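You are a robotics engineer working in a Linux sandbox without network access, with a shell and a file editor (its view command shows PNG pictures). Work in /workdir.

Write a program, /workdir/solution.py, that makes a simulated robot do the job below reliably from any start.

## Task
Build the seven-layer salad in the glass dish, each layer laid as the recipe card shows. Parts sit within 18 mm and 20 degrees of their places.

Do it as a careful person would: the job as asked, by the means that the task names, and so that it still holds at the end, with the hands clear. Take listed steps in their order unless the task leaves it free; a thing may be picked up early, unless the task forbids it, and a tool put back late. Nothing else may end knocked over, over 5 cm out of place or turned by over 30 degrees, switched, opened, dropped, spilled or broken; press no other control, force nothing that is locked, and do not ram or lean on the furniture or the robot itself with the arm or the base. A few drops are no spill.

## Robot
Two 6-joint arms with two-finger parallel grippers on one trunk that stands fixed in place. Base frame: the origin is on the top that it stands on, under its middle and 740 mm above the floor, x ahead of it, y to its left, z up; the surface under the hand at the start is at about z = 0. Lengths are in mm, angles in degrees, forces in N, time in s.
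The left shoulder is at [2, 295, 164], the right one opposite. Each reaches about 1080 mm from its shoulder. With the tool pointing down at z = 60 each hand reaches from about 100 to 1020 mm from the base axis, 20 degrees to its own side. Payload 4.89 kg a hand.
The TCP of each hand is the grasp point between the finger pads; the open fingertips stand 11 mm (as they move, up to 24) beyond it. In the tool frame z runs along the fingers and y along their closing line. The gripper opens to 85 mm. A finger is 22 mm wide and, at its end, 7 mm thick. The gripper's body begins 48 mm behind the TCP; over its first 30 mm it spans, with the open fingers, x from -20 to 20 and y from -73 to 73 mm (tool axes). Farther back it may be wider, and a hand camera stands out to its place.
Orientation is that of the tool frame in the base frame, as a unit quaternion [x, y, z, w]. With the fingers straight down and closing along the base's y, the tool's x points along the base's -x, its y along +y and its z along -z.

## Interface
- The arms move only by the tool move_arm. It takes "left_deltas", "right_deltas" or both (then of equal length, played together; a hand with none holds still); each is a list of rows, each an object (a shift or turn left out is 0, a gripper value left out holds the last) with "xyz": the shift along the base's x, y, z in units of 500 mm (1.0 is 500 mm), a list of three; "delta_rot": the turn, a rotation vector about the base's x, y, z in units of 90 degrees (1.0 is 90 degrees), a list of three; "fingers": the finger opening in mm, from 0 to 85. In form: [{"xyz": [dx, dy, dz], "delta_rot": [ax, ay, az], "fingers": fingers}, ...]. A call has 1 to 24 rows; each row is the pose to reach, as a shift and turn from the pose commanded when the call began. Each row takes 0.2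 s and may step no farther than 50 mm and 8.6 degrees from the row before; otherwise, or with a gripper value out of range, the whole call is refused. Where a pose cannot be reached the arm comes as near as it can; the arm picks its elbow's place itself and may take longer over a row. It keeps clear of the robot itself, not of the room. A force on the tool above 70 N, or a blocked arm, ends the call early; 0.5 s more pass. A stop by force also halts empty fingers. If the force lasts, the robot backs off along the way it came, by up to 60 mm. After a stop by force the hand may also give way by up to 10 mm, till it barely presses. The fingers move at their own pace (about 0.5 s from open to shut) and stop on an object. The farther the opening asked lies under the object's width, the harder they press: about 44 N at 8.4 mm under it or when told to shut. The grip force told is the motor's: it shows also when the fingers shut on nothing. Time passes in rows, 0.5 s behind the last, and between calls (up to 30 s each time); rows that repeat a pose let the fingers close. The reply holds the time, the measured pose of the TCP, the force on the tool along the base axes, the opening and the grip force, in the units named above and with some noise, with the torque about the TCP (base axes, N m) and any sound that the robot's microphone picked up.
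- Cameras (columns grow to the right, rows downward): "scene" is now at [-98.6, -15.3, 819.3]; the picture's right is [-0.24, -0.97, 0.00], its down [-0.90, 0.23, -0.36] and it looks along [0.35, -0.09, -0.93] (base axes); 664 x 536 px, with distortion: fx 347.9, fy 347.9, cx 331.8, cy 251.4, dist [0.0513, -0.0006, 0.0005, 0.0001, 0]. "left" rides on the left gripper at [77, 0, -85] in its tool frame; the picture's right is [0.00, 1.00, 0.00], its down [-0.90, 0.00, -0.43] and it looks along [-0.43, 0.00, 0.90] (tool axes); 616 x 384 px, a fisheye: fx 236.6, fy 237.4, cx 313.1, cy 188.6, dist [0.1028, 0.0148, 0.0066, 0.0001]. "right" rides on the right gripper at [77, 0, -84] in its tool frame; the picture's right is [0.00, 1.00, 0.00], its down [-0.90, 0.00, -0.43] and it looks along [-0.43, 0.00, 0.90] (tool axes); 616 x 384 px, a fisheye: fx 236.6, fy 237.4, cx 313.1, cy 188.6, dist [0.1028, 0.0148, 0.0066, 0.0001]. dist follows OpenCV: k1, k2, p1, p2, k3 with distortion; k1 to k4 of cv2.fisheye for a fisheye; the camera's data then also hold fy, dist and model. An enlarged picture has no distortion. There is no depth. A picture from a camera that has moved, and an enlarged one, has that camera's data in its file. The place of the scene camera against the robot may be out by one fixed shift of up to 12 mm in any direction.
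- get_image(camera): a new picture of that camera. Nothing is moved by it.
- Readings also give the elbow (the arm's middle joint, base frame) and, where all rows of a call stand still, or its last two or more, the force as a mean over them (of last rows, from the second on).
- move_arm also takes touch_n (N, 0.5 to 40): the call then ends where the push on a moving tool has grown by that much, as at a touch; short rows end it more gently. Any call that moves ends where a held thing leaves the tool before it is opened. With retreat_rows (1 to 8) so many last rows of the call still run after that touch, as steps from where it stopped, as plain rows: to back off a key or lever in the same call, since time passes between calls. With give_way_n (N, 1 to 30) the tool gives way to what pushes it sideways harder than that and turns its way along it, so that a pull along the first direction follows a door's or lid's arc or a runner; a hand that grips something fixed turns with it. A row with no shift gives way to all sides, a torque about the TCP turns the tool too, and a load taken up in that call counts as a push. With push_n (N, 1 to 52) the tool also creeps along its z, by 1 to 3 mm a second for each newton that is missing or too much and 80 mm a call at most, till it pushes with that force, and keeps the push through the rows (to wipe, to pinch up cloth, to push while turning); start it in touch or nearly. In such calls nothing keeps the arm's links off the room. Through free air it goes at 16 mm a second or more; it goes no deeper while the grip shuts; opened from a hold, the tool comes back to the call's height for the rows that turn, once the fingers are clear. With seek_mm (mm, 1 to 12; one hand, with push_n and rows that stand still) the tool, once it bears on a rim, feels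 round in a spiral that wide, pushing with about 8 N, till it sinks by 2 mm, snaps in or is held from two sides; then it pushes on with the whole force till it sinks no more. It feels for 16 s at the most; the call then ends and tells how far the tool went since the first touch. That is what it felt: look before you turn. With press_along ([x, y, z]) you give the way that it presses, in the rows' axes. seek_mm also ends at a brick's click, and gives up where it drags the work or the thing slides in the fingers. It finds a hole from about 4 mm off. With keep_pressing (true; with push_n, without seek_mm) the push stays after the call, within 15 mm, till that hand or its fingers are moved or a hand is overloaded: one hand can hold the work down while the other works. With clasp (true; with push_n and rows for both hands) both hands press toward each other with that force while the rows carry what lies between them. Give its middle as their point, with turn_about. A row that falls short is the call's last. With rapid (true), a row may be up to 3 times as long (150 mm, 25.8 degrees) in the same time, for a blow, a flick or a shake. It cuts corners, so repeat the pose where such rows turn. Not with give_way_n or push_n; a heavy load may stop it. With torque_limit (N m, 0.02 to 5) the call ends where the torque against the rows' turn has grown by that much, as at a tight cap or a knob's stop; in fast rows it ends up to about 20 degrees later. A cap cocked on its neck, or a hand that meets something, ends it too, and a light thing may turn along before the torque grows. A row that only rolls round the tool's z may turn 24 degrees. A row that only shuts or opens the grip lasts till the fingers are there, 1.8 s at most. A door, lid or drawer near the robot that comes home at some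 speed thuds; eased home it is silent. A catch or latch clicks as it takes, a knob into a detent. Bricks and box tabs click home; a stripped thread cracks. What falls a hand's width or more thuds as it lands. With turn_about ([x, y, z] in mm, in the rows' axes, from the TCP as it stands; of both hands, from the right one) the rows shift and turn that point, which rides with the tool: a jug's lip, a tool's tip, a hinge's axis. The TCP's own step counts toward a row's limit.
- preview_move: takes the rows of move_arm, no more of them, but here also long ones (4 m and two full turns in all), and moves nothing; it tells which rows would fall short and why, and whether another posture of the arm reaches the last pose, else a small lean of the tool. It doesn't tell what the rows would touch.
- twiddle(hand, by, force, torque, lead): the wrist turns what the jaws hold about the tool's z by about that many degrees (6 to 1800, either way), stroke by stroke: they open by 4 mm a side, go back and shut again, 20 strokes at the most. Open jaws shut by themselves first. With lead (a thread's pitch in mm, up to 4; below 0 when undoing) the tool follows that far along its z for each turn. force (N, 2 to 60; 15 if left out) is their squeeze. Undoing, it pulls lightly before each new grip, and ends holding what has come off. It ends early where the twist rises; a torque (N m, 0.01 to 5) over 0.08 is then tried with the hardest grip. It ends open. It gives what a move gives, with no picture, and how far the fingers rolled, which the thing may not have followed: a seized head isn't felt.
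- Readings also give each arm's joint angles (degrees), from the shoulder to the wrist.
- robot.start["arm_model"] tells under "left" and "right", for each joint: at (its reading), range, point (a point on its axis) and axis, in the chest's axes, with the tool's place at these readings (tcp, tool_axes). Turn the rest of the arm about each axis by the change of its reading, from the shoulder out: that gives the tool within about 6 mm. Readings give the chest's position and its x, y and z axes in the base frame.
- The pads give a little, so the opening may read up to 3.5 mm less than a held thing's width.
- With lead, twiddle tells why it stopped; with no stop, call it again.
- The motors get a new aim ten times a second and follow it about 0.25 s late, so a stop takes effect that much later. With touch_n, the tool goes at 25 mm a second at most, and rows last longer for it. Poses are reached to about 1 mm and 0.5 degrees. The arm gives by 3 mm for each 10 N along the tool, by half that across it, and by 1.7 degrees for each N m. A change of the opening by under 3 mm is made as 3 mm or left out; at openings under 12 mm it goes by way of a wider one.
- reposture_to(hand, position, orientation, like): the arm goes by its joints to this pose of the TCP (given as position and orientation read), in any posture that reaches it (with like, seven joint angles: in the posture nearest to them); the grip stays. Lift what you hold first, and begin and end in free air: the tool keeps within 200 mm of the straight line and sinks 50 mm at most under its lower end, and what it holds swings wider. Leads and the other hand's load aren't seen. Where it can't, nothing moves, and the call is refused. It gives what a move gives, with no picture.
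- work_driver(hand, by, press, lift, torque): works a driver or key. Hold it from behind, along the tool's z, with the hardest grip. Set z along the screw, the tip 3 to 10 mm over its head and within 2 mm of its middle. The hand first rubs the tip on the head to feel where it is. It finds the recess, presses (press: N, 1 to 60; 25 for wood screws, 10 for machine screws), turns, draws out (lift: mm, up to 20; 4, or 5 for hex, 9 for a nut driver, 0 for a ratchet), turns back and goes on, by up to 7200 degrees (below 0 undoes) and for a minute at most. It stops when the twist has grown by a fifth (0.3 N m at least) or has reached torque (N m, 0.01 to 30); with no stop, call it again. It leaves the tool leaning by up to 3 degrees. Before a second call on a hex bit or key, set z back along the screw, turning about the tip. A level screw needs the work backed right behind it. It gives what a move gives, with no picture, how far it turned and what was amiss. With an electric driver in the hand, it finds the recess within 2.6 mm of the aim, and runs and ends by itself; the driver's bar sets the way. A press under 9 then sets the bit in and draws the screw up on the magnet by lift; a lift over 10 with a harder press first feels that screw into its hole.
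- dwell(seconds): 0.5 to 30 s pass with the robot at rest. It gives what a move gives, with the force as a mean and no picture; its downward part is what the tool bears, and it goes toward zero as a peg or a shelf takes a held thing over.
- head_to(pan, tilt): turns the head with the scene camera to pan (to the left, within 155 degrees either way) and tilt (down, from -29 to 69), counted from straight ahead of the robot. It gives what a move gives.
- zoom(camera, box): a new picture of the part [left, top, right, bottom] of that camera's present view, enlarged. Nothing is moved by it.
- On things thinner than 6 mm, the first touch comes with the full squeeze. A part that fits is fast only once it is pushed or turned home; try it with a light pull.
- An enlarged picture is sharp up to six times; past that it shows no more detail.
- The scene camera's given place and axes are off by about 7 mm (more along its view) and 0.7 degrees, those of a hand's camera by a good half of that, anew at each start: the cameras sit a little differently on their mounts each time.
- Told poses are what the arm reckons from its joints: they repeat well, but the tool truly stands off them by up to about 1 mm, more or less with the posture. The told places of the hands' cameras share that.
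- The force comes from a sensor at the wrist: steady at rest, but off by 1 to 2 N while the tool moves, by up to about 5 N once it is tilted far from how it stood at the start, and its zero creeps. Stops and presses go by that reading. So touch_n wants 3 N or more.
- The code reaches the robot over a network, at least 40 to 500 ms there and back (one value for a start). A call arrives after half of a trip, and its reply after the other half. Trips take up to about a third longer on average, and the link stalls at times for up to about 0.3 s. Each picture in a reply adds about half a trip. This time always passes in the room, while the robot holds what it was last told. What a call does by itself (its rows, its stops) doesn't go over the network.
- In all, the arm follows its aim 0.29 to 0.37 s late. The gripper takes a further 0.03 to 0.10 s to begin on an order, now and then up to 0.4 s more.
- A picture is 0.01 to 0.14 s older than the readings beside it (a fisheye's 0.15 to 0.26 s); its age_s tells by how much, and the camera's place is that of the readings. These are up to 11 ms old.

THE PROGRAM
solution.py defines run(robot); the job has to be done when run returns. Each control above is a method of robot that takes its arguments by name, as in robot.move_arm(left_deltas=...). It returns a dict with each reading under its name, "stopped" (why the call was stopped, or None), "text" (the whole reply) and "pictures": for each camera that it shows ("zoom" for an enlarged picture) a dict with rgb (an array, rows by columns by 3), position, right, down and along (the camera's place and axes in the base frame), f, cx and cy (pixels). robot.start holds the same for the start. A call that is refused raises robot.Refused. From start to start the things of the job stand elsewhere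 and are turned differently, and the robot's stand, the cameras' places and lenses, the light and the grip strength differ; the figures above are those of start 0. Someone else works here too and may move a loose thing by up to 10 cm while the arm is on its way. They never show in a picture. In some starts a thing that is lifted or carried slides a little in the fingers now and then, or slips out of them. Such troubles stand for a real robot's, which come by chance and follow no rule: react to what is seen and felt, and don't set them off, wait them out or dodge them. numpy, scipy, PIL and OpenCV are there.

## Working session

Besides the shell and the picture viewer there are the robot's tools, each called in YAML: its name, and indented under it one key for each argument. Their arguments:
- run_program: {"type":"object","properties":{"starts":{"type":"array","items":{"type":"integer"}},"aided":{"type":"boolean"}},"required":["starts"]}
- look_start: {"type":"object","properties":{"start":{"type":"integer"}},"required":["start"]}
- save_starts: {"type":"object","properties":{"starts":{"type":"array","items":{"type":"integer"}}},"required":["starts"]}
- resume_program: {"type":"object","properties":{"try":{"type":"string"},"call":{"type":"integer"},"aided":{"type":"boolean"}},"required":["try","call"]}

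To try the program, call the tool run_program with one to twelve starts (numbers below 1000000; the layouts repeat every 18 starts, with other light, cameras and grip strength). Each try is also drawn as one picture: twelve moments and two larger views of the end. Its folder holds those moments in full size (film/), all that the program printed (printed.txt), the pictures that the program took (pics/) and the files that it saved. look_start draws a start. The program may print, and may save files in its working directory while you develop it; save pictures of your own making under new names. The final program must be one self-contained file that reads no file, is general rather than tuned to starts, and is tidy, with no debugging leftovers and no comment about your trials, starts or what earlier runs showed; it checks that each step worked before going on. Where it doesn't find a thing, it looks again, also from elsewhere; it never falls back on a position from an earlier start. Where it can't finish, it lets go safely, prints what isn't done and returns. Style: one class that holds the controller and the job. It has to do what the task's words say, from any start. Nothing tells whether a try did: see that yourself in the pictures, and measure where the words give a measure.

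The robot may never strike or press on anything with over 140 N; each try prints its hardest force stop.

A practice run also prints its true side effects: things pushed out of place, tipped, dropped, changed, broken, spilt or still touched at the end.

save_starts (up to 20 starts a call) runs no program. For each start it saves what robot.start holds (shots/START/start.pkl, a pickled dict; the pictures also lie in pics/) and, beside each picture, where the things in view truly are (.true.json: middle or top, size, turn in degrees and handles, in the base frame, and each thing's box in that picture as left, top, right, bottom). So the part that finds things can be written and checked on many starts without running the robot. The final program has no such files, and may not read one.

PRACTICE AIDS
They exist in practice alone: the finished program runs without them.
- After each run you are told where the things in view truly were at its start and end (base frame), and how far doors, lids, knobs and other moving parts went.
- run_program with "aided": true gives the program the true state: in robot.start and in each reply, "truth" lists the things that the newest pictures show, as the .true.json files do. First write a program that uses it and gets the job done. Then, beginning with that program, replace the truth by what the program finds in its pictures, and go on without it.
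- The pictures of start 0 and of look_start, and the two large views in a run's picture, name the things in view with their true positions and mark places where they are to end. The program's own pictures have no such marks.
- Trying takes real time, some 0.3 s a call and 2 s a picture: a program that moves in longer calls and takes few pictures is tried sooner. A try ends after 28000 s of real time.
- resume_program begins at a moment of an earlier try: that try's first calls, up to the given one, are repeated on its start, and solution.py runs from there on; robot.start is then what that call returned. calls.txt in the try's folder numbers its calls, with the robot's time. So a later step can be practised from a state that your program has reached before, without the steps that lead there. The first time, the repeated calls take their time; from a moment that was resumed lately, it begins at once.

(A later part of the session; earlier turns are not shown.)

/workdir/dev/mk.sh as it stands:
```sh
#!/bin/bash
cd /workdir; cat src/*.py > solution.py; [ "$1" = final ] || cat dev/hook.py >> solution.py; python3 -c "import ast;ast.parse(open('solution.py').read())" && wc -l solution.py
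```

```bash
cd /workdir; cat runs/044_start1144/trace.txt | cut -c1-200; dev/mk.sh
```

```text
   0     0 == cheddar left [217.5  62.3   4.  -92.8   0.    0. ]
   6   596   inspect True  at [213.6  68.5   4.  -91.6   0.   -0. ] ERR [-0.4  0.5  0. ] yaw 0.4 tilt 0/0
   6   596   plan4 none 0.6s
   6   596   SHOVE False  cheddar [213.6  68.5   4.  -91.6] by [0. 0. 0. 0.]  ERR [-0.4  0.5  0. ] yaw 0.4 tilt 0/0
   6   596   plan1.5 none 0.5s
   6   596   plan0 none 0.6s
  11   612     move: stopped in row 11 (left hand): the force on the tool changed by as much as was asked; the commanded pose now lies on the row's line, as far along as the tool got [] {'left_contact
  11   617     MOVED cheddar slice [214.0, 68.0, 4.0] -92.0 0 -> [181.0, -35.0, 3.0] -92.0 0 tcp [213.8  68.6  29.2] -> [176.6 -56.2  28.4]
  13   619   SHOVE True stuck cheddar [213.6  68.5   4.  -91.6] by [ -37.2 -124.6    0.     0. ]  ERR [ -4.5 -21.1   0. ] yaw 0.4 tilt 0/0
  18   631 == cheddar right [176.5 -56.1   4.  -91.6   0.    0. ]
  24   636   inspect True  at [181.4 -35.5   4.  -92.6   0.   -0. ] ERR [ 0.4 -0.5  0. ] yaw -0.6 tilt 0/0
  24   636   plan4 none 0.6s
  30   649     move: stopped in row 10 (right hand): the force on the tool changed by as much as was asked; the commanded pose now lies on the row's line, as far along as the tool got [] {'left_contac
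  30   653     MOVED cheddar slice [181.0, -35.0, 4.0] -92.0 0 -> [158.0, -21.0, 3.0] -92.0 0 tcp [181.8 -35.5  30.2] -> [157.8 -20.7  29. ]
  32   654   SHOVE True  cheddar [181.4 -35.5   4.  -92.6] by [-23.6  15.1   0.    0. ]  ERR [-0.2  0.6  0. ] yaw -0.6 tilt 0/0
  33   656 == cheddar right [157.8 -20.4   4.  -92.6   0.    0. ]
  39   662   inspect True  at [158.5 -21.3   4.  -92.4   0.   -0. ] ERR [ 0.5 -0.3  0. ] yaw -0.4 tilt 0/0
  40   662   plan4 [158.5 -21.3  22.   87.6   0.    0. ] hold [ -0.   0. -18. 180.   0.   0.] open 76 0.1s
  45   671   fingers 76.0-> 76.5 0.0 [-1.1, -0.8, 0.5] z 22.3
  46   672   fingers 50.3-> 51.3 1.6 [-0.6, -0.9, 1.6] z 22.7
  49   675   held [  2.2  -2.5 -18.  180.    0.    0. ] sup 0.64 w 51.3 f 1.6  ERR [3.  1.3 1.1] yaw -0.4 tilt 0/0 m 0.70
  53   678   held [  2.2  -2.5 -18.  180.    0.    0. ] sup 0.65 w 51.3 f 1.7  ERR [2.9 2.  1.2] yaw 0.1 tilt 0/1 m 0.75
  53   678   dish True sup 0.88 at [293.3  21.1  40.  -92.6   0.    0. ] ERR [0.3 0.1 0. ] yaw -0.6 tilt 0/0
  57   683   held [  2.2  -2.5 -18.  180.    0.    0. ] sup 0.63 w 51.3 f 2.0  ERR [2.8 1.3 1.1] yaw 0.2 tilt 0/1 m 0.74
  59   688   fingers 61.0-> 60.9 0.1 [0.1, -0.2, -0.3] z 93.1
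  64   692   dish True sup 0.98 at [293.3  21.1  40.  -92.6   0.    0. ] ERR [0.3 0.1 0. ] yaw -0.6 tilt 0/0
  64   692   laid [ 1.8 -2.4 -0.2]  ERR [-0.2 -0.5  0. ] yaw -0.8 tilt 0/0
  64   692 == bacon right [163.4 133.6   4.   80.    0.   -0. ]
  70   697   inspect True  at [164.6 134.    4.   79.1   0.   -0. ] ERR [0.6 0.  0. ] yaw -0.9 tilt 0/0
  71   697   plan4 [164.6 134.   25.9  79.1   0.    0. ] hold [  0.    0.  -21.9  -0.    0.    0. ] open 40 0.1s
  76   706   fingers 21.3-> 20.7 0.2 [-0.3, -0.7, 0.8] z 25.8
  77   707   fingers 16.5-> 20.1 8.9 [-0.4, -0.6, 1.1] z 26.0
  80   711   held [  0.    0.  -21.9  -0.    0.    0. ] sup 0.59 w 20.1 f 8.8  ERR [ 0.2 -0.1 -0.3] yaw -0.0 tilt 0/0 m 0.86
  84   713   held [  0.    0.  -21.9  -0.    0.    0. ] sup 0.62 w 20.1 f 8.9  ERR [-0.1 -0.4 -0.1] yaw 0.2 tilt 0/0 m 0.89
  84   713   dish True sup 0.98 at [293.3  21.1  40.  -92.6   0.    0. ] ERR [0.3 0.1 0. ] yaw -0.6 tilt 0/0
  88   719   held [  0.    0.  -21.9  -0.    0.    0. ] sup 0.62 w 20.1 f 9.1  ERR [-0.1 -0.5 -0.6] yaw 0.2 tilt 0/0 m 0.85
  90   723   fingers 25.5-> 25.5 0.0 [-0.9, -0.7, 0.2] z 105.0
  95   727   dish True sup 0.97 at [293.3  21.1  40.  -92.6   0.    0. ] ERR [0.3 0.1 0. ] yaw -0.6 tilt 0/0
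  95   727   laid [ -0.9 -18.1 179.9]  ERR [ 0.2 -0.1  0. ] yaw -0.7 tilt 0/0
  95   727 == bacon right [ 318.6 -298.5   16.   -88.3    0.    -0. ]
 101   734   inspect True  at [ 318.4 -299.2   16.   -88.5    0.    -0. ] ERR [ 0.4 -0.2  0. ] yaw -0.5 tilt 0/0
 102   734   plan4 [ 318.4 -299.2   37.9   91.5    0.     0. ] hold [   0.    -0.   -21.9 -180.     0.     0. ] open 41 0.1s
 107   742   fingers 21.3-> 21.8 0.1 [-0.7, -0.9, 0.5] z 38.5
 108   744   fingers 16.5-> 20.1 9.5 [-0.7, -1.1, 0.4] z 38.5
 111   747   held [   0.    -0.   -21.9 -180.     0.     0. ] sup 0.73 w 20.1 f 9.6  ERR [ 0.1  0.7 -0. ] yaw -0.1 tilt 0/1 m 0.90
 115   751   held [   0.    -0.   -21.9 -180.     0.     0. ] sup 0.70 w 20.1 f 9.2  ERR [ 0.2  0.7 -0. ] yaw 0.1 tilt 0/0 m 0.89
 115   751   dish True sup 0.94 at [293.3  21.1  40.  -92.6   0.    0. ] ERR [0.3 0.1 0. ] yaw -0.6 tilt 0/0
 119   756   held [   0.    -0.   -21.9 -180.     0.     0. ] sup 0.76 w 20.1 f 9.4  ERR [0.6 0.7 0.2] yaw 0.1 tilt 0/1 m 0.94
 121   760   fingers 25.5-> 25.5 0.1 [-0.5, -0.3, 0.3] z 105.2
 126   764   dish True sup 0.90 at [293.3  21.1  40.  -92.6   0.    0. ] ERR [0.3 0.1 0. ] yaw -0.6 tilt 0/0
 126   764   laid [  -0.7  -18.4 -179.9]  ERR [-0.  -0.3  0. ] yaw -0.5 tilt 0/0
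 126   764   laid [ 0.2 18.  -0.3]  ERR [0.3 0.1 0. ] yaw -0.9 tilt 0/0
1484 solution.py
```

View /workdir/runs/044_start1144/film.png

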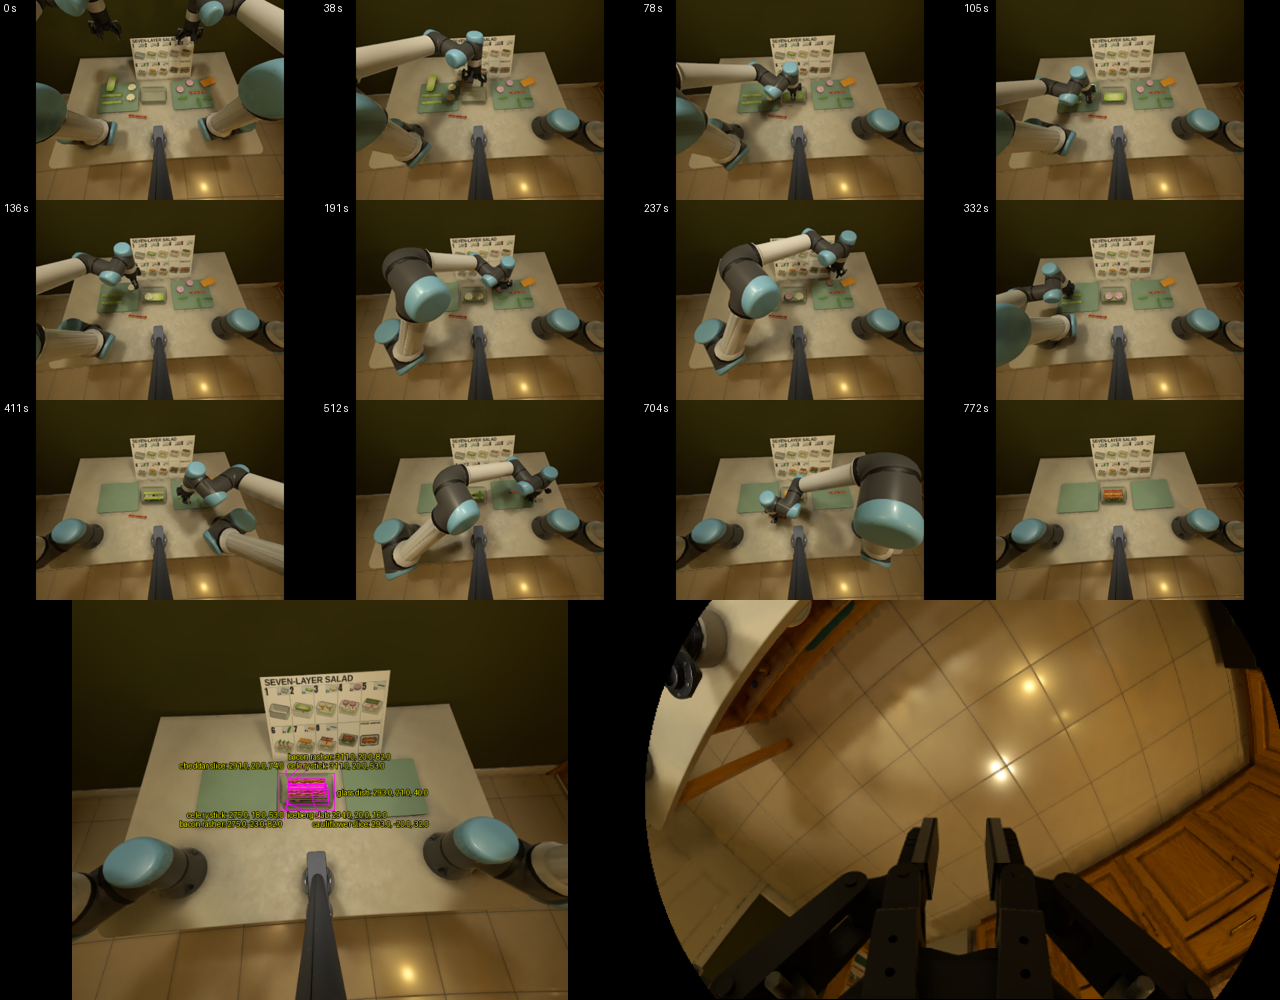

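run_program:
  starts: [1141,1131,1133,1132,1150,1151,1154,1155,1156,1157,1158,1159]
  aided: true

```text
start 1141: the program ran to its end; ended at 750 s after 539 calls; force stops 0; side effects: none; picture: runs/045_start1141/film.png
truly, at the start (base frame, mm): glass dish middle [259.0, -26.0, 40.0], turned -10.0 degrees; iceberg slab middle [427.0, 229.0, 22.0], turned -67.0 degrees; cauliflower slice middle [414.0, 93.0, 18.0], turned 77.0 degrees; cauliflower slice middle [285.0, 136.0, 18.0], turned 10.0 degrees; onion slice middle [399.0, -187.0, 17.0], turned 141.0 degrees; onion slice middle [225.0, -207.0, 17.0], turned 97.0 degrees; celery stick middle [338.0, 257.0, 18.0], turned -91.0 degrees; celery stick middle [270.0, 333.0, 18.0], turned -107.0 degrees; pea pod middle [246.0, -296.0, 18.0], turned -96.0 degrees; pea pod middle [263.0, -347.0, 18.0], turned -76.0 degrees; pea pod middle [322.0, -231.0, 18.0], turned 179.0 degrees; cheddar slice middle [399.0, -355.0, 16.0], turned -91.0 degrees; bacon rasher middle [272.0, -460.0, 12.0], turned 7.0 degrees; bacon rasher middle [177.0, 287.0, 11.0], turned 45.0 degrees; recipe card middle [594.0, -45.0, 133.0], turned -90.0 degrees; prep board middle [319.0, -310.0, 6.0], turned -90.0 degrees
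truly, at the end (base frame, mm): glass dish middle [259.0, -26.0, 40.0], turned -10.0 degrees; iceberg slab middle [260.0, -26.0, 16.0], turned -10.0 degrees; cauliflower slice middle [294.0, -31.0, 32.0], turned -12.0 degrees; cauliflower slice middle [224.0, -19.0, 32.0], turned -12.0 degrees; onion slice middle [294.0, -33.0, 42.0], turned 131.0 degrees; onion slice middle [222.0, -19.0, 42.0], turned 87.0 degrees; celery stick middle [256.0, -44.0, 53.0], turned -10.0 degrees; celery stick middle [260.0, -9.0, 53.0], turned 170.0 degrees; pea pod middle [301.0, -33.0, 64.0], turned -10.0 degrees; cheddar slice middle [258.0, -26.0, 74.0], turned -10.0 degrees; bacon rasher middle [261.0, -8.0, 82.0], turned -10.0 degrees; bacon rasher middle [254.0, -44.0, 82.0], turned -10.0 degrees
Setback: the fingers missed the cauliflower.
Setback: the bacon slipped out.

start 1131: the program ran to its end; ended at 639 s after 488 calls; force stops 0; side effects: none; picture: runs/045_start1131/film.png
truly, at the start (base frame, mm): glass dish middle [260.0, -48.0, 40.0], turned 0.0 degrees; iceberg slab middle [388.0, 312.0, 21.0], turned -12.0 degrees; cauliflower slice middle [301.0, 83.0, 18.0], turned 48.0 degrees; cauliflower slice middle [391.0, 192.0, 15.0], turned -129.0 degrees; onion slice middle [338.0, -194.0, 17.0], turned -116.0 degrees; onion slice middle [245.0, -239.0, 17.0], turned 9.0 degrees; celery stick middle [230.0, 348.0, 6.0], turned 1.0 degrees; celery stick middle [219.0, 233.0, 18.0], turned -89.0 degrees; pea pod middle [202.0, -310.0, 18.0], turned -90.0 degrees; pea pod middle [208.0, -364.0, 18.0], turned -82.0 degrees; pea pod middle [204.0, -429.0, 18.0], turned -50.0 degrees; cheddar slice middle [361.0, -353.0, 16.0], turned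 -85.0 degrees; bacon rasher middle [292.0, -429.0, 16.0], turned 104.0 degrees; bacon rasher middle [124.0, 245.0, 12.0], turned -18.0 degrees; recipe card middle [547.0, -32.0, 133.0], turned -89.0 degrees; prep board middle [276.0, -317.0, 6.0], turned -84.0 degrees
truly, at the end (base frame, mm): glass dish middle [260.0, -48.0, 40.0], turned 0.0 degrees; iceberg slab middle [260.0, -48.0, 16.0], turned -1.0 degrees; cauliflower slice middle [297.0, -49.0, 32.0], turned -1.0 degrees; onion slice middle [224.0, -47.0, 42.0], turned 9.0 degrees; celery stick middle [257.0, -30.0, 53.0], turned 0.0 degrees; celery stick middle [262.0, -66.0, 53.0], turned 0.0 degrees; pea pod middle [218.0, -49.0, 64.0], turned 0.0 degrees; pea pod middle [300.0, -48.0, 64.0], turned 0.0 degrees; pea pod middle [259.0, -49.0, 64.0], turned 0.0 degrees; cheddar slice middle [262.0, -51.0, 74.0], turned 0.0 degrees; bacon rasher middle [259.0, -31.0, 82.0], turned 180.0 degrees; bacon rasher middle [262.0, -67.0, 82.0], turned 0.0 degrees

start 1133: the program ran to its end; ended at 806 s after 658 calls; force stops 0; side effects: none; picture: runs/045_start1133/film.png
truly, at the start (base frame, mm): glass dish middle [281.0, 115.0, 40.0], turned -90.0 degrees; iceberg slab middle [411.0, 480.0, 22.0], turned 64.0 degrees; cauliflower slice middle [354.0, 280.0, 18.0], turned -106.0 degrees; cauliflower slice middle [237.0, 289.0, 18.0], turned 164.0 degrees; onion slice middle [395.0, -91.0, 17.0], turned -95.0 degrees; onion slice middle [311.0, -97.0, 17.0], turned 63.0 degrees; celery stick middle [323.0, 418.0, 18.0], turned -88.0 degrees; celery stick middle [253.0, 409.0, 18.0], turned -91.0 degrees; pea pod middle [251.0, -157.0, 18.0], turned -101.0 degrees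; pea pod middle [248.0, -297.0, 18.0], turned -37.0 degrees; pea pod middle [320.0, -15.0, 6.0], turned -94.0 degrees; cheddar slice middle [437.0, -236.0, 15.0], turned -13.0 degrees; bacon rasher middle [324.0, -223.0, 16.0], turned -94.0 degrees; bacon rasher middle [182.0, 474.0, 4.0], turned 94.0 degrees; recipe card middle [595.0, 89.0, 133.0], turned -90.0 degrees; prep board middle [317.0, 369.0, 6.0], turned -87.0 degrees
truly, at the end (base frame, mm): glass dish middle [281.0, 115.0, 40.0], turned -90.0 degrees; iceberg slab middle [281.0, 114.0, 16.0], turned 89.0 degrees; cauliflower slice middle [281.0, 147.0, 32.0], turned -92.0 degrees; cauliflower slice middle [281.0, 77.0, 32.0], turned -89.0 degrees; onion slice middle [281.0, 80.0, 42.0], turned -96.0 degrees; celery stick middle [264.0, 114.0, 53.0], turned -90.0 degrees; celery stick middle [299.0, 114.0, 53.0], turned -90.0 degrees; pea pod middle [280.0, 72.0, 64.0], turned -90.0 degrees; pea pod middle [281.0, 114.0, 64.0], turned -90.0 degrees; pea pod middle [280.0, 157.0, 64.0], turned -90.0 degrees; cheddar slice middle [278.0, 117.0, 74.0], turned 90.0 degrees; bacon rasher middle [262.0, 115.0, 82.0], turned -91.0 degrees; bacon rasher middle [299.0, 116.0, 82.0], turned 90.0 degrees
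Setback: the right hand has no free grip on the bacon.

start 1132: the program ran to its end; ended at 877 s after 590 calls; force stops 0; side effects: none; picture: runs/045_start1132/film.png
truly, at the start (base frame, mm): glass dish middle [236.0, -106.0, 40.0], turned -88.0 degrees; iceberg slab middle [401.0, 215.0, 22.0], turned -89.0 degrees; cauliflower slice middle [376.0, 45.0, 18.0], turned -169.0 degrees; cauliflower slice middle [267.0, 78.0, 18.0], turned -125.0 degrees; onion slice middle [356.0, -236.0, 17.0], turned 88.0 degrees; onion slice middle [275.0, -276.0, 17.0], turned 56.0 degrees; celery stick middle [328.0, 218.0, 18.0], turned -91.0 degrees; celery stick middle [273.0, 212.0, 18.0], turned -89.0 degrees; pea pod middle [260.0, -343.0, 18.0], turned 102.0 degrees; pea pod middle [323.0, -527.0, 6.0], turned 83.0 degrees; pea pod middle [226.0, -474.0, 18.0], turned 83.0 degrees; cheddar slice middle [441.0, -480.0, 15.0], turned 1.0 degrees; bacon rasher middle [325.0, -405.0, 16.0], turned -89.0 degrees; bacon rasher middle [120.0, 204.0, 4.0], turned 150.0 degrees; recipe card middle [566.0, -32.0, 133.0], turned -87.0 degrees; prep board middle [319.0, 170.0, 6.0], turned -90.0 degrees
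truly, at the end (base frame, mm): glass dish middle [236.0, -106.0, 40.0], turned -88.0 degrees; iceberg slab middle [236.0, -105.0, 16.0], turned -89.0 degrees; cauliflower slice middle [238.0, -142.0, 32.0], turned -90.0 degrees; cauliflower slice middle [236.0, -71.0, 32.0], turned -90.0 degrees; onion slice middle [237.0, -69.0, 42.0], turned 86.0 degrees; onion slice middle [237.0, -142.0, 42.0], turned 58.0 degrees; celery stick middle [218.0, -109.0, 53.0], turned -88.0 degrees; celery stick middle [253.0, -105.0, 53.0], turned -88.0 degrees; pea pod middle [237.0, -149.0, 64.0], turned -88.0 degrees; pea pod middle [234.0, -65.0, 64.0], turned -88.0 degrees; pea pod middle [236.0, -105.0, 64.0], turned -88.0 degrees; cheddar slice middle [236.0, -105.0, 74.0], turned -88.0 degrees; bacon rasher middle [218.0, -106.0, 82.0], turned -89.0 degrees; bacon rasher middle [253.0, -104.0, 82.0], turned 92.0 degrees
Setback: the lettuce is not held as planned.
Setback: the pea pod cannot be brought to the dish.
Setback: the cheddar slipped out.
Setback: stopped in row 1 (right hand): the held thing left the tool; the commanded pose is now the measured one.
Setback: the bacon slipped out.

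start 1150: the program ran to its end; ended at 622 s after 523 calls; force stops 0; side effects: none; picture: runs/045_start1150/film.png
truly, at the start (base frame, mm): glass dish middle [236.0, -106.0, 40.0], turned -88.0 degrees; iceberg slab middle [401.0, 215.0, 22.0], turned -89.0 degrees; cauliflower slice middle [376.0, 45.0, 18.0], turned -169.0 degrees; cauliflower slice middle [267.0, 78.0, 18.0], turned -125.0 degrees; onion slice middle [356.0, -236.0, 17.0], turned 88.0 degrees; onion slice middle [275.0, -276.0, 17.0], turned 56.0 degrees; celery stick middle [328.0, 218.0, 18.0], turned -91.0 degrees; celery stick middle [273.0, 212.0, 18.0], turned -89.0 degrees; pea pod middle [260.0, -343.0, 18.0], turned 102.0 degrees; pea pod middle [323.0, -527.0, 6.0], turned 83.0 degrees; pea pod middle [226.0, -474.0, 18.0], turned 83.0 degrees; cheddar slice middle [441.0, -480.0, 15.0], turned 1.0 degrees; bacon rasher middle [325.0, -405.0, 16.0], turned -89.0 degrees; bacon rasher middle [120.0, 204.0, 4.0], turned 150.0 degrees; recipe card middle [566.0, -32.0, 133.0], turned -87.0 degrees; prep board middle [319.0, 170.0, 6.0], turned -90.0 degrees
truly, at the end (base frame, mm): glass dish middle [236.0, -106.0, 40.0], turned -88.0 degrees; iceberg slab middle [236.0, -105.0, 16.0], turned -88.0 degrees; cauliflower slice middle [237.0, -142.0, 32.0], turned -89.0 degrees; onion slice middle [234.0, -69.0, 42.0], turned 89.0 degrees; onion slice middle [236.0, -141.0, 42.0], turned 57.0 degrees; celery stick middle [218.0, -108.0, 53.0], turned -88.0 degrees; celery stick middle [254.0, -105.0, 53.0], turned -88.0 degrees; pea pod middle [238.0, -149.0, 64.0], turned -88.0 degrees; pea pod middle [235.0, -64.0, 64.0], turned -88.0 degrees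; pea pod middle [236.0, -106.0, 64.0], turned -88.0 degrees; cheddar slice middle [239.0, -105.0, 74.0], turned -88.0 degrees; bacon rasher middle [254.0, -105.0, 82.0], turned -88.0 degrees; bacon rasher middle [218.0, -107.0, 82.0], turned 92.0 degrees
Setback: the left arm fell short.
Setback: the pea pod cannot be brought to the dish.

start 1151: the program ran to its end; ended at 907 s after 631 calls; force stops 0; side effects: none; picture: runs/045_start1151/film.png
truly, at the start (base frame, mm): glass dish middle [281.0, 115.0, 40.0], turned -90.0 degrees; iceberg slab middle [411.0, 480.0, 22.0], turned 64.0 degrees; cauliflower slice middle [354.0, 280.0, 18.0], turned -106.0 degrees; cauliflower slice middle [237.0, 289.0, 18.0], turned 164.0 degrees; onion slice middle [395.0, -91.0, 17.0], turned -95.0 degrees; onion slice middle [311.0, -97.0, 17.0], turned 63.0 degrees; celery stick middle [323.0, 418.0, 18.0], turned -88.0 degrees; celery stick middle [253.0, 409.0, 18.0], turned -91.0 degrees; pea pod middle [251.0, -157.0, 18.0], turned -101.0 degrees; pea pod middle [248.0, -297.0, 18.0], turned -37.0 degrees; pea pod middle [320.0, -15.0, 6.0], turned -94.0 degrees; cheddar slice middle [437.0, -236.0, 15.0], turned -13.0 degrees; bacon rasher middle [324.0, -223.0, 16.0], turned -94.0 degrees; bacon rasher middle [182.0, 474.0, 4.0], turned 94.0 degrees; recipe card middle [595.0, 89.0, 133.0], turned -90.0 degrees; prep board middle [317.0, 369.0, 6.0], turned -87.0 degrees
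truly, at the end (base frame, mm): glass dish middle [281.0, 115.0, 40.0], turned -90.0 degrees; iceberg slab middle [281.0, 114.0, 16.0], turned 90.0 degrees; cauliflower slice middle [280.0, 150.0, 32.0], turned -92.0 degrees; cauliflower slice middle [281.0, 78.0, 32.0], turned -92.0 degrees; onion slice middle [280.0, 79.0, 42.0], turned -95.0 degrees; celery stick middle [263.0, 114.0, 53.0], turned -90.0 degrees; celery stick middle [299.0, 114.0, 53.0], turned -90.0 degrees; cheddar slice middle [276.0, 116.0, 74.0], turned 90.0 degrees; bacon rasher middle [263.0, 115.0, 82.0], turned -91.0 degrees; bacon rasher middle [299.0, 114.0, 82.0], turned 90.0 degrees
Setback: the fingers missed the bacon.
Setback: the right hand has no free grip on the bacon.

start 1154: the program ran to its end; ended at 711 s after 508 calls; force stops 0; side effects: none; picture: runs/045_start1154/film.png
truly, at the start (base frame, mm): glass dish middle [342.0, 22.0, 40.0], turned -177.0 degrees; iceberg slab middle [431.0, 341.0, 22.0], turned 51.0 degrees; cauliflower slice middle [383.0, 153.0, 18.0], turned -34.0 degrees; cauliflower slice middle [246.0, 135.0, 18.0], turned 13.0 degrees; onion slice middle [402.0, -127.0, 17.0], turned -160.0 degrees; onion slice middle [309.0, -136.0, 17.0], turned -21.0 degrees; celery stick middle [324.0, 314.0, 18.0], turned -90.0 degrees; celery stick middle [269.0, 306.0, 18.0], turned -88.0 degrees; pea pod middle [238.0, -250.0, 18.0], turned -92.0 degrees; pea pod middle [242.0, -304.0, 18.0], turned -84.0 degrees; pea pod middle [246.0, -358.0, 18.0], turned -76.0 degrees; cheddar slice middle [432.0, -281.0, 15.0], turned -76.0 degrees; bacon rasher middle [332.0, -403.0, 15.0], turned -87.0 degrees; bacon rasher middle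 [101.0, 133.0, 4.0], turned -149.0 degrees; recipe card middle [587.0, -10.0, 133.0], turned -90.0 degrees; prep board middle [312.0, -259.0, 6.0], turned -86.0 degrees
truly, at the end (base frame, mm): glass dish middle [342.0, 22.0, 40.0], turned -177.0 degrees; iceberg slab middle [342.0, 22.0, 16.0], turned 4.0 degrees; cauliflower slice middle [377.0, 25.0, 32.0], turned 2.0 degrees; cauliflower slice middle [306.0, 19.0, 32.0], turned 4.0 degrees; onion slice middle [376.0, 25.0, 42.0], turned -156.0 degrees; onion slice middle [305.0, 20.0, 42.0], turned -18.0 degrees; celery stick middle [341.0, 39.0, 53.0], turned -176.0 degrees; celery stick middle [343.0, 4.0, 53.0], turned 4.0 degrees; pea pod middle [383.0, 25.0, 64.0], turned 4.0 degrees; pea pod middle [298.0, 20.0, 64.0], turned 4.0 degrees; pea pod middle [341.0, 23.0, 64.0], turned 4.0 degrees; cheddar slice middle [341.0, 23.0, 74.0], turned 4.0 degrees; bacon rasher middle [340.0, 40.0, 82.0], turned -176.0 degrees; bacon rasher middle [342.0, 4.0, 82.0], turned -176.0 degrees
Setback: the lettuce slipped out.
Setback: the pea pod slipped out.

start 1155: the program ran to its end; ended at 565 s after 454 calls; force stops 0; side effects: none; picture: runs/045_start1155/film.png
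truly, at the start (base frame, mm): glass dish middle [289.0, 5.0, 40.0], turned -90.0 degrees; iceberg slab middle [437.0, 331.0, 22.0], turned -32.0 degrees; cauliflower slice middle [384.0, 150.0, 18.0], turned 159.0 degrees; cauliflower slice middle [289.0, 153.0, 18.0], turned -161.0 degrees; onion slice middle [441.0, -191.0, 14.0], turned -78.0 degrees; onion slice middle [330.0, -154.0, 17.0], turned 65.0 degrees; celery stick middle [328.0, 318.0, 18.0], turned -91.0 degrees; celery stick middle [273.0, 312.0, 18.0], turned -89.0 degrees; pea pod middle [226.0, -389.0, 18.0], turned 71.0 degrees; pea pod middle [245.0, -297.0, 18.0], turned -89.0 degrees; pea pod middle [270.0, -219.0, 18.0], turned -3.0 degrees; cheddar slice middle [437.0, -322.0, 15.0], turned -112.0 degrees; bacon rasher middle [324.0, -304.0, 16.0], turned -90.0 degrees; bacon rasher middle [89.0, 158.0, 4.0], turned 105.0 degrees; recipe card middle [593.0, -11.0, 133.0], turned -92.0 degrees; prep board middle [319.0, 270.0, 6.0], turned -90.0 degrees
truly, at the end (base frame, mm): glass dish middle [289.0, 5.0, 40.0], turned -90.0 degrees; iceberg slab middle [289.0, 5.0, 16.0], turned -89.0 degrees; cauliflower slice middle [289.0, -31.0, 32.0], turned -91.0 degrees; cauliflower slice middle [289.0, 39.0, 32.0], turned -90.0 degrees; onion slice middle [289.0, -31.0, 42.0], turned -77.0 degrees; onion slice middle [289.0, 41.0, 42.0], turned 105.0 degrees; celery stick middle [272.0, 3.0, 53.0], turned -89.0 degrees; celery stick middle [307.0, 5.0, 53.0], turned -90.0 degrees; pea pod middle [290.0, 4.0, 64.0], turned -90.0 degrees; pea pod middle [289.0, -38.0, 64.0], turned -90.0 degrees; pea pod middle [290.0, 47.0, 64.0], turned -90.0 degrees; cheddar slice middle [289.0, 5.0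, 74.0], turned -90.0 degrees; bacon rasher middle [307.0, 5.0, 82.0], turned -90.0 degrees; bacon rasher middle [271.0, 5.0, 82.0], turned 90.0 degrees

start 1156: the program ran to its end; ended at 682 s after 489 calls; force stops 0; side effects: none; picture: runs/045_start1156/film.png
truly, at the start (base frame, mm): glass dish middle [174.0, -84.0, 40.0], turned 1.0 degrees; iceberg slab middle [355.0, 306.0, 21.0], turned 147.0 degrees; cauliflower slice middle [313.0, 80.0, 18.0], turned 156.0 degrees; cauliflower slice middle [198.0, 82.0, 18.0], turned -52.0 degrees; onion slice middle [373.0, -252.0, 17.0], turned -122.0 degrees; onion slice middle [247.0, -214.0, 13.0], turned -18.0 degrees; celery stick middle [253.0, 235.0, 18.0], turned -81.0 degrees; celery stick middle [200.0, 220.0, 18.0], turned -79.0 degrees; pea pod middle [191.0, -349.0, 18.0], turned -97.0 degrees; pea pod middle [218.0, -429.0, 18.0], turned 20.0 degrees; pea pod middle [238.0, -504.0, 18.0], turned 63.0 degrees; cheddar slice middle [352.0, -377.0, 16.0], turned -118.0 degrees; bacon rasher middle [269.0, -410.0, 16.0], turned -90.0 degrees; bacon rasher middle [76.0, 209.0, 4.0], turned 110.0 degrees; recipe card middle [537.0, -70.0, 133.0], turned -86.0 degrees; prep board middle [252.0, 187.0, 6.0], turned -80.0 degrees
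truly, at the end (base frame, mm): glass dish middle [174.0, -84.0, 40.0], turned 1.0 degrees; iceberg slab middle [174.0, -84.0, 16.0], turned -178.0 degrees; cauliflower slice middle [139.0, -85.0, 32.0], turned 0.0 degrees; cauliflower slice middle [210.0, -83.0, 32.0], turned 0.0 degrees; onion slice middle [137.0, -85.0, 42.0], turned 23.0 degrees; celery stick middle [175.0, -102.0, 53.0], turned 1.0 degrees; celery stick middle [176.0, -65.0, 53.0], turned 1.0 degrees; pea pod middle [133.0, -85.0, 64.0], turned 2.0 degrees; pea pod middle [217.0, -82.0, 64.0], turned 2.0 degrees; pea pod middle [174.0, -83.0, 64.0], turned 2.0 degrees; cheddar slice middle [174.0, -84.0, 74.0], turned -178.0 degrees; bacon rasher middle [175.0, -66.0, 82.0], turned -179.0 degrees; bacon rasher middle [174.0, -101.0, 82.0], turned -179.0 degrees

start 1157: the program ran to its end; ended at 553 s after 453 calls; force stops 0; side effects: none; picture: runs/045_start1157/film.png
truly, at the start (base frame, mm): glass dish middle [292.0, -61.0, 40.0], turned 15.0 degrees; iceberg slab middle [439.0, 307.0, 22.0], turned 82.0 degrees; cauliflower slice middle [429.0, 73.0, 18.0], turned 50.0 degrees; cauliflower slice middle [241.0, 93.0, 18.0], turned -104.0 degrees; onion slice middle [402.0, -239.0, 17.0], turned -67.0 degrees; onion slice middle [265.0, -278.0, 17.0], turned 141.0 degrees; celery stick middle [351.0, 118.0, 18.0], turned -94.0 degrees; celery stick middle [266.0, 229.0, 18.0], turned 75.0 degrees; pea pod middle [256.0, -345.0, 18.0], turned -102.0 degrees; pea pod middle [416.0, -378.0, 18.0], turned 15.0 degrees; pea pod middle [262.0, -483.0, 18.0], turned -8.0 degrees; cheddar slice middle [419.0, -491.0, 16.0], turned 145.0 degrees; bacon rasher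 middle [329.0, -412.0, 16.0], turned -95.0 degrees; bacon rasher middle [49.0, 250.0, 4.0], turned -52.0 degrees; recipe card middle [594.0, -39.0, 133.0], turned -92.0 degrees; prep board middle [327.0, -366.0, 6.0], turned -96.0 degrees
truly, at the end (base frame, mm): glass dish middle [292.0, -61.0, 40.0], turned 15.0 degrees; iceberg slab middle [292.0, -61.0, 16.0], turned 15.0 degrees; cauliflower slice middle [327.0, -51.0, 32.0], turned 14.0 degrees; cauliflower slice middle [258.0, -70.0, 32.0], turned 14.0 degrees; onion slice middle [327.0, -52.0, 42.0], turned -51.0 degrees; onion slice middle [256.0, -71.0, 42.0], turned 156.0 degrees; celery stick middle [289.0, -82.0, 53.0], turned -165.0 degrees; celery stick middle [288.0, -44.0, 53.0], turned 15.0 degrees; pea pod middle [333.0, -51.0, 64.0], turned 15.0 degrees; pea pod middle [251.0, -73.0, 64.0], turned 15.0 degrees; pea pod middle [291.0, -61.0, 64.0], turned 15.0 degrees; cheddar slice middle [292.0, -63.0, 74.0], turned -165.0 degrees; bacon rasher middle [287.0, -44.0, 82.0], turned -165.0 degrees; bacon rasher middle [294.0, -80.0, 82.0], turned 15.0 degrees

start 1158: the program ran to its end; ended at 579 s after 494 calls; force stops 0; side effects: none; picture: runs/045_start1158/film.png
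truly, at the start (base frame, mm): glass dish middle [234.0, -50.0, 40.0], turned -97.0 degrees; iceberg slab middle [353.0, 335.0, 22.0], turned -99.0 degrees; cauliflower slice middle [348.0, 200.0, 18.0], turned 170.0 degrees; cauliflower slice middle [202.0, 158.0, 18.0], turned -133.0 degrees; onion slice middle [374.0, -225.0, 17.0], turned 128.0 degrees; onion slice middle [177.0, -251.0, 17.0], turned -56.0 degrees; celery stick middle [283.0, 288.0, 18.0], turned -99.0 degrees; celery stick middle [189.0, 296.0, 18.0], turned -133.0 degrees; pea pod middle [373.0, -295.0, 18.0], turned -96.0 degrees; pea pod middle [198.0, -351.0, 18.0], turned -87.0 degrees; pea pod middle [243.0, -450.0, 18.0], turned 82.0 degrees; cheddar slice middle [373.0, -410.0, 16.0], turned 78.0 degrees; bacon rasher middle [287.0, -272.0, 16.0], turned 88.0 degrees; bacon rasher middle [80.0, 142.0, 10.0], turned -171.0 degrees; recipe card middle [539.0, -17.0, 133.0], turned -90.0 degrees; prep board middle [271.0, -310.0, 6.0], turned -89.0 degrees
truly, at the end (base frame, mm): glass dish middle [234.0, -50.0, 40.0], turned -97.0 degrees; iceberg slab middle [234.0, -51.0, 16.0], turned -97.0 degrees; cauliflower slice middle [230.0, -84.0, 32.0], turned -98.0 degrees; cauliflower slice middle [241.0, -15.0, 32.0], turned -96.0 degrees; onion slice middle [238.0, -13.0, 42.0], turned 121.0 degrees; onion slice middle [229.0, -84.0, 42.0], turned -63.0 degrees; celery stick middle [252.0, -51.0, 53.0], turned -97.0 degrees; celery stick middle [215.0, -47.0, 53.0], turned -97.0 degrees; pea pod middle [239.0, -7.0, 64.0], turned -97.0 degrees; pea pod middle [228.0, -91.0, 64.0], turned -97.0 degrees; pea pod middle [234.0, -48.0, 64.0], turned -97.0 degrees; cheddar slice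 middle [234.0, -49.0, 74.0], turned 82.0 degrees; bacon rasher middle [252.0, -53.0, 82.0], turned 83.0 degrees; bacon rasher middle [216.0, -48.0, 82.0], turned -98.0 degrees
Setback: the fingers missed the cauliflower.

start 1159: the program ran to its end; ended at 695 s after 473 calls; force stops 0; side effects: none; picture: runs/045_start1159/film.png
truly, at the start (base frame, mm): glass dish middle [259.0, -26.0, 40.0], turned -10.0 degrees; iceberg slab middle [427.0, 229.0, 22.0], turned -67.0 degrees; cauliflower slice middle [414.0, 93.0, 18.0], turned 77.0 degrees; cauliflower slice middle [285.0, 136.0, 18.0], turned 10.0 degrees; onion slice middle [399.0, -187.0, 17.0], turned 141.0 degrees; onion slice middle [225.0, -207.0, 17.0], turned 97.0 degrees; celery stick middle [338.0, 257.0, 18.0], turned -91.0 degrees; celery stick middle [270.0, 333.0, 18.0], turned -107.0 degrees; pea pod middle [246.0, -296.0, 18.0], turned -96.0 degrees; pea pod middle [263.0, -347.0, 18.0], turned -76.0 degrees; pea pod middle [322.0, -231.0, 18.0], turned 179.0 degrees; cheddar slice middle [399.0, -355.0, 16.0], turned -91.0 degrees; bacon rasher middle [272.0, -460.0, 12.0], turned 7.0 degrees; bacon rasher middle [177.0, 287.0, 11.0], turned 45.0 degrees; recipe card middle [594.0, -45.0, 133.0], turned -90.0 degrees; prep board middle [319.0, -310.0, 6.0], turned -90.0 degrees
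truly, at the end (base frame, mm): glass dish middle [259.0, -26.0, 40.0], turned -10.0 degrees; iceberg slab middle [258.0, -26.0, 16.0], turned -11.0 degrees; cauliflower slice middle [295.0, -33.0, 32.0], turned -11.0 degrees; cauliflower slice middle [224.0, -20.0, 32.0], turned -11.0 degrees; onion slice middle [223.0, -20.0, 42.0], turned 86.0 degrees; celery stick middle [255.0, -44.0, 53.0], turned -10.0 degrees; celery stick middle [262.0, -8.0, 53.0], turned 169.0 degrees; pea pod middle [300.0, -35.0, 64.0], turned -10.0 degrees; pea pod middle [260.0, -26.0, 64.0], turned -11.0 degrees; pea pod middle [216.0, -20.0, 64.0], turned -11.0 degrees; cheddar slice middle [259.0, -27.0, 74.0], turned -11.0 degrees; bacon rasher middle [261.0, -8.0, 82.0], turned -11.0 degrees; bacon rasher middle [256.0, -44.0, 82.0], turned -10.0 degrees
```

```bash
cd /workdir/dev; python3 fin.py '045*'; cat ev.sh; for r in 1132 1150; do echo == $r; grep -nE 'SETBACK|SHOVE|SLIDE|MOVED|STRAY|PUT|not in place|sound|preview' ../runs/045_start$r/trace.txt | cut -c1-230; done
```

```text
045_start1131 488
045_start1132 590 pea 0:[1, 0, 180]
045_start1133 658
045_start1141 539
045_start1150 523 pea 0:[0, 0, 180]
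045_start1151 631
045_start1154 508
045_start1155 454
045_start1156 489
045_start1157 453 cele0:[8, 0, 0]
045_start1158 494
045_start1159 473
#!/bin/bash
# events of runs
for d in "$@"; do echo "--- $d"; grep "SETBACK\|MOVED\|SLIDE\|STRAY\|not in place\|SWEEP\|SHOVE\|TURN\|PUT\|sound\|Traceback" /workdir/runs/*$d/trace.txt | sed 's/RuntimeError//; s/\.0\([],]\)/\1/g; s/  */ /g' | cut -c1-170; done
== 1132
6:  33    65     MOVED iceberg slab [401.0, 215.0, 22.0] -89.0 0 -> [396.0, 162.0, 22.0] -90.0 0 tcp [401.2 215.1  88.8] -> [400.9 215.2  55. ]
8:  36    70     MOVED iceberg slab [396.0, 162.0, 22.0] -90.0 0 -> [400.0, 161.0, 22.0] -92.0 0 tcp [401.  214.5  43.5] -> [400.9 214.6  44.3]
11:  40    74   SETBACK RuntimeError('the lettuce is not held as planned')
12:  41    74   PUT DOWN [360.  370.   34.3   0.    0.    0. ]
129: 364   564     preview: left hand would fall short: row 3 (row 3: joint 3 at its end (1 is at the shoulder); short by 25.0 mm and 0.0 degrees; another posture of the arm reac
130: 365   564     preview: left hand would fall short: row 2, 3, 4, 5, 7 (row 2: joint 3 at its end (1 is at the shoulder); short by 152.0 mm and 0.0 degrees; another posture of
131: 366   564     preview: left hand would fall short: row 7, 8, 14, 15, 17 (row 7: joint 6 at its end (1 is at the shoulder); short by 4.0 mm and 10.0 degrees; another posture 
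132: 367   564     preview: left hand would fall short: row 1, 2, 3, 4, 6 (row 1: joint 3 at its end (1 is at the shoulder); short by 145.0 mm and 0.0 degrees; another posture of
133: 368   564     preview: left hand would fall short: row 5, 6 (row 5: the arm would meet the other arm; short by 45.0 mm and 0.0 degrees; another posture of the arm reaches th
134: 369   564     preview: left hand would fall short: row 2, 3, 4, 5, 6, 7, 8, 9, 10 (row 2: joint 3 at its end (1 is at the shoulder); short by 152.0 mm and 0.0 degrees; anoth
135: 370   564     preview: left hand would fall short: row 7, 8, 11, 12, 13, 14 (row 7: joint 6 at its end (1 is at the shoulder); short by 4.0 mm and 10.0 degrees; another post
136: 371   564     preview: left hand would fall short: row 1, 2, 3, 4, 5, 6, 7, 8, 9 (row 1: joint 3 at its end (1 is at the shoulder); short by 145.0 mm and 0.0 degrees; anothe
138: 372   564     preview: left hand would fall short: row 3 (row 3: joint 3 at its end (1 is at the shoulder); short by 25.0 mm and 0.0 degrees; another posture of the arm reac
139: 373   564     preview: left hand would fall short: row 2, 3, 4, 5, 7 (row 2: joint 3 at its end (1 is at the shoulder); short by 152.0 mm and 0.0 degrees; another posture of
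140: 374   564     preview: left hand would fall short: row 7, 8, 14, 15, 17 (row 7: joint 6 at its end (1 is at the shoulder); short by 4.0 mm and 10.0 degrees; another posture 
141: 375   564     preview: left hand would fall short: row 1, 2, 3, 4, 6 (row 1: joint 3 at its end (1 is at the shoulder); short by 145.0 mm and 0.0 degrees; another posture of
142: 376   564     preview: left hand would fall short: row 6 (row 6: joint 3 at its end (1 is at the shoulder); short by 34.0 mm and 0.0 degrees; another posture of the arm reac
143: 377   564     preview: left hand would fall short: row 2, 3, 4, 5, 6, 7, 8, 10 (row 2: joint 3 at its end (1 is at the shoulder); short by 152.0 mm and 0.0 degrees; another 
144: 378   564     preview: left hand would fall short: row 7, 8, 11, 12, 14 (row 7: joint 6 at its end (1 is at the shoulder); short by 4.0 mm and 10.0 degrees; another posture 
145: 379   564     preview: left hand would fall short: row 1, 2, 3, 4, 5, 6, 7, 9 (row 1: joint 3 at its end (1 is at the shoulder); short by 145.0 mm and 0.0 degrees; another p
146: 380   564     preview: left hand would fall short: row 3 (row 3: joint 3 at its end (1 is at the shoulder); short by 13.0 mm and 0.0 degrees; another posture of the arm reac
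147: 381   564     preview: left hand would fall short: row 2, 3, 4, 7 (row 2: joint 3 at its end (1 is at the shoulder); short by 152.0 mm and 0.0 degrees; another posture of th
148: 382   564     preview: left hand would fall short: row 7, 8, 14, 17 (row 7: joint 6 at its end (1 is at the shoulder); short by 4.0 mm and 10.0 degrees; another posture of t
149: 383   564     preview: left hand would fall short: row 1, 2, 3, 6 (row 1: joint 3 at its end (1 is at the shoulder); short by 145.0 mm and 0.0 degrees; another posture of th
150: 384   564     preview: left hand would fall short: row 6 (row 6: joint 3 at its end (1 is at the shoulder); short by 13.0 mm and 0.0 degrees; another posture of the arm reac
151: 385   564     preview: left hand would fall short: row 2, 3, 4, 5, 6, 7, 10 (row 2: joint 3 at its end (1 is at the shoulder); short by 152.0 mm and 0.0 degrees; another pos
152: 386   564     preview: left hand would fall short: row 7, 8, 11, 14 (row 7: joint 6 at its end (1 is at the shoulder); short by 4.0 mm and 10.0 degrees; another posture of t
153: 387   564     preview: left hand would fall short: row 1, 2, 3, 4, 5, 6, 9 (row 1: joint 3 at its end (1 is at the shoulder); short by 145.0 mm and 0.0 degrees; another post
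155: 393   590     MOVED pea pod [226.0, -474.0, 17.0] 83.0 0 -> [237.0, -464.0, 17.0] 83.0 0 tcp [ 225.6 -467.4   46.6] -> [ 237.5 -458.2   46.7]
156: 395   592   SHOVE True  pea pod [ 224.7 -473.5   17.5  173.3] by [11.8  9.3  0.   0. ]  ERR [-1.6 -0.2 -0.5] yaw 0.3 tilt 0/0
163: 413   618     preview: left hand would fall short: row 1 (row 1: joint 3 at its end (1 is at the shoulder); short by 26.0 mm and 0.0 degrees; another posture of the arm reac
164: 414   618     preview: left hand would fall short: row 1 (row 1: joint 3 at its end (1 is at the shoulder); short by 26.0 mm and 0.0 degrees; another posture of the arm reac
165: 415   618     preview: left hand would fall short: row 1, 2 (row 1: joint 3 at its end (1 is at the shoulder); short by 190.0 mm and 0.0 degrees; another posture of the arm 
166: 415   618   SETBACK RuntimeError('the pea pod cannot be brought to the dish')
167: 416   618   PUT DOWN [360.  280.   41.5  -0.    0.    0. ]
188: 475   715   SETBACK RuntimeError('the cheddar slipped out')
190: 476   716   SETBACK RuntimeError('stopped in row 1 (right hand): the held thing left the tool; the commanded pose is now the measured one')
208: 522   779     SLIDE bacon rasher [ -0.    0.7 -21.8] -> [  -1.4    0.6 -131.1] tilt 0 w 17.2 tcp [119.9 204.6 135.1]
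210: 525   782   SETBACK RuntimeError('the bacon slipped out')
== 1150
118: 332   412     preview: left hand would fall short: row 3 (row 3: joint 3 at its end (1 is at the shoulder); short by 23.0 mm and 0.0 degrees; another posture of the arm reac
119: 333   412     preview: left hand would fall short: row 2, 3, 4, 5, 7 (row 2: joint 3 at its end (1 is at the shoulder); short by 151.0 mm and 0.0 degrees; another posture of
120: 334   412     preview: left hand would fall short: row 7, 8, 14, 15, 17 (row 7: joint 6 at its end (1 is at the shoulder); short by 4.0 mm and 10.0 degrees; another posture 
121: 335   412     preview: left hand would fall short: row 1, 2, 3, 4, 6 (row 1: joint 3 at its end (1 is at the shoulder); short by 145.0 mm and 0.0 degrees; another posture of
122: 336   412     preview: left hand would fall short: row 4, 5, 6 (row 4: the arm would meet the other arm; short by 4.0 mm and 15.0 degrees; another posture of the arm reaches
123: 337   412     preview: left hand would fall short: row 2, 3, 4, 5, 6, 7, 8, 9, 10 (row 2: joint 3 at its end (1 is at the shoulder); short by 151.0 mm and 0.0 degrees; anoth
124: 338   412     preview: left hand would fall short: row 7, 8, 11, 12, 13, 14 (row 7: joint 6 at its end (1 is at the shoulder); short by 4.0 mm and 10.0 degrees; another post
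125: 339   412     preview: left hand would fall short: row 1, 2, 3, 4, 5, 6, 7, 8, 9 (row 1: joint 3 at its end (1 is at the shoulder); short by 145.0 mm and 0.0 degrees; anothe
127: 340   412     preview: left hand would fall short: row 3 (row 3: joint 3 at its end (1 is at the shoulder); short by 25.0 mm and 0.0 degrees; another posture of the arm reac
128: 341   412     preview: left hand would fall short: row 2, 3, 4, 5, 7 (row 2: joint 3 at its end (1 is at the shoulder); short by 151.0 mm and 0.0 degrees; another posture of
129: 342   412     preview: left hand would fall short: row 7, 8, 14, 15, 17 (row 7: joint 6 at its end (1 is at the shoulder); short by 4.0 mm and 10.0 degrees; another posture 
130: 343   412     preview: left hand would fall short: row 1, 2, 3, 4, 6 (row 1: joint 3 at its end (1 is at the shoulder); short by 145.0 mm and 0.0 degrees; another posture of
131: 344   412     preview: left hand would fall short: row 6 (row 6: joint 3 at its end (1 is at the shoulder); short by 34.0 mm and 0.0 degrees; another posture of the arm reac
132: 345   412     preview: left hand would fall short: row 2, 3, 4, 5, 6, 7, 8, 10 (row 2: joint 3 at its end (1 is at the shoulder); short by 151.0 mm and 0.0 degrees; another 
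133: 346   412     preview: left hand would fall short: row 7, 8, 11, 12, 14 (row 7: joint 6 at its end (1 is at the shoulder); short by 4.0 mm and 10.0 degrees; another posture 
134: 347   412     preview: left hand would fall short: row 1, 2, 3, 4, 5, 6, 7, 9 (row 1: joint 3 at its end (1 is at the shoulder); short by 145.0 mm and 0.0 degrees; another p
135: 348   412     preview: left hand would fall short: row 3 (row 3: joint 3 at its end (1 is at the shoulder); short by 9.0 mm and 0.0 degrees; another posture of the arm reach
136: 349   412     preview: left hand would fall short: row 2, 3, 4, 7 (row 2: joint 3 at its end (1 is at the shoulder); short by 151.0 mm and 0.0 degrees; another posture of th
137: 350   412     preview: left hand would fall short: row 7, 8, 14, 17 (row 7: joint 6 at its end (1 is at the shoulder); short by 4.0 mm and 10.0 degrees; another posture of t
138: 351   412     preview: left hand would fall short: row 1, 2, 3, 6 (row 1: joint 3 at its end (1 is at the shoulder); short by 145.0 mm and 0.0 degrees; another posture of th
139: 352   412     preview: left hand would fall short: row 6 (row 6: joint 3 at its end (1 is at the shoulder); short by 13.0 mm and 0.0 degrees; another posture of the arm reac
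140: 353   412     preview: left hand would fall short: row 2, 3, 4, 5, 6, 7, 10 (row 2: joint 3 at its end (1 is at the shoulder); short by 151.0 mm and 0.0 degrees; another pos
141: 354   412     preview: left hand would fall short: row 7, 8, 11, 14 (row 7: joint 6 at its end (1 is at the shoulder); short by 4.0 mm and 10.0 degrees; another posture of t
142: 355   412     preview: left hand would fall short: row 1, 2, 3, 4, 5, 6, 9 (row 1: joint 3 at its end (1 is at the shoulder); short by 145.0 mm and 0.0 degrees; another post
144: 361   429     MOVED pea pod [226.0, -474.0, 17.0] 83.0 0 -> [237.0, -464.0, 17.0] 83.0 0 tcp [ 226.  -472.2   46. ] -> [ 237.8 -463.    46.2]
145: 363   430   SHOVE True  pea pod [ 226.  -472.1   17.5  173.1] by [11.8  9.3  0.   0. ]  ERR [ 0.8  1.2 -0.5] yaw 0.1 tilt 0/0
147: 364   432   SETBACK RuntimeError('the left arm fell short')
154: 381   451     preview: left hand would fall short: row 1 (row 1: joint 3 at its end (1 is at the shoulder); short by 18.0 mm and 0.0 degrees; another posture of the arm reac
155: 382   451     preview: left hand would fall short: row 1 (row 1: joint 3 at its end (1 is at the shoulder); short by 18.0 mm and 0.0 degrees; another posture of the arm reac
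156: 383   451     preview: left hand would fall short: row 1, 2 (row 1: joint 3 at its end (1 is at the shoulder); short by 187.0 mm and 0.0 degrees; another posture of the arm 
157: 383   451   SETBACK RuntimeError('the pea pod cannot be brought to the dish')
158: 384   451   PUT DOWN [360.  280.   41.5   0.    0.    0. ]
```

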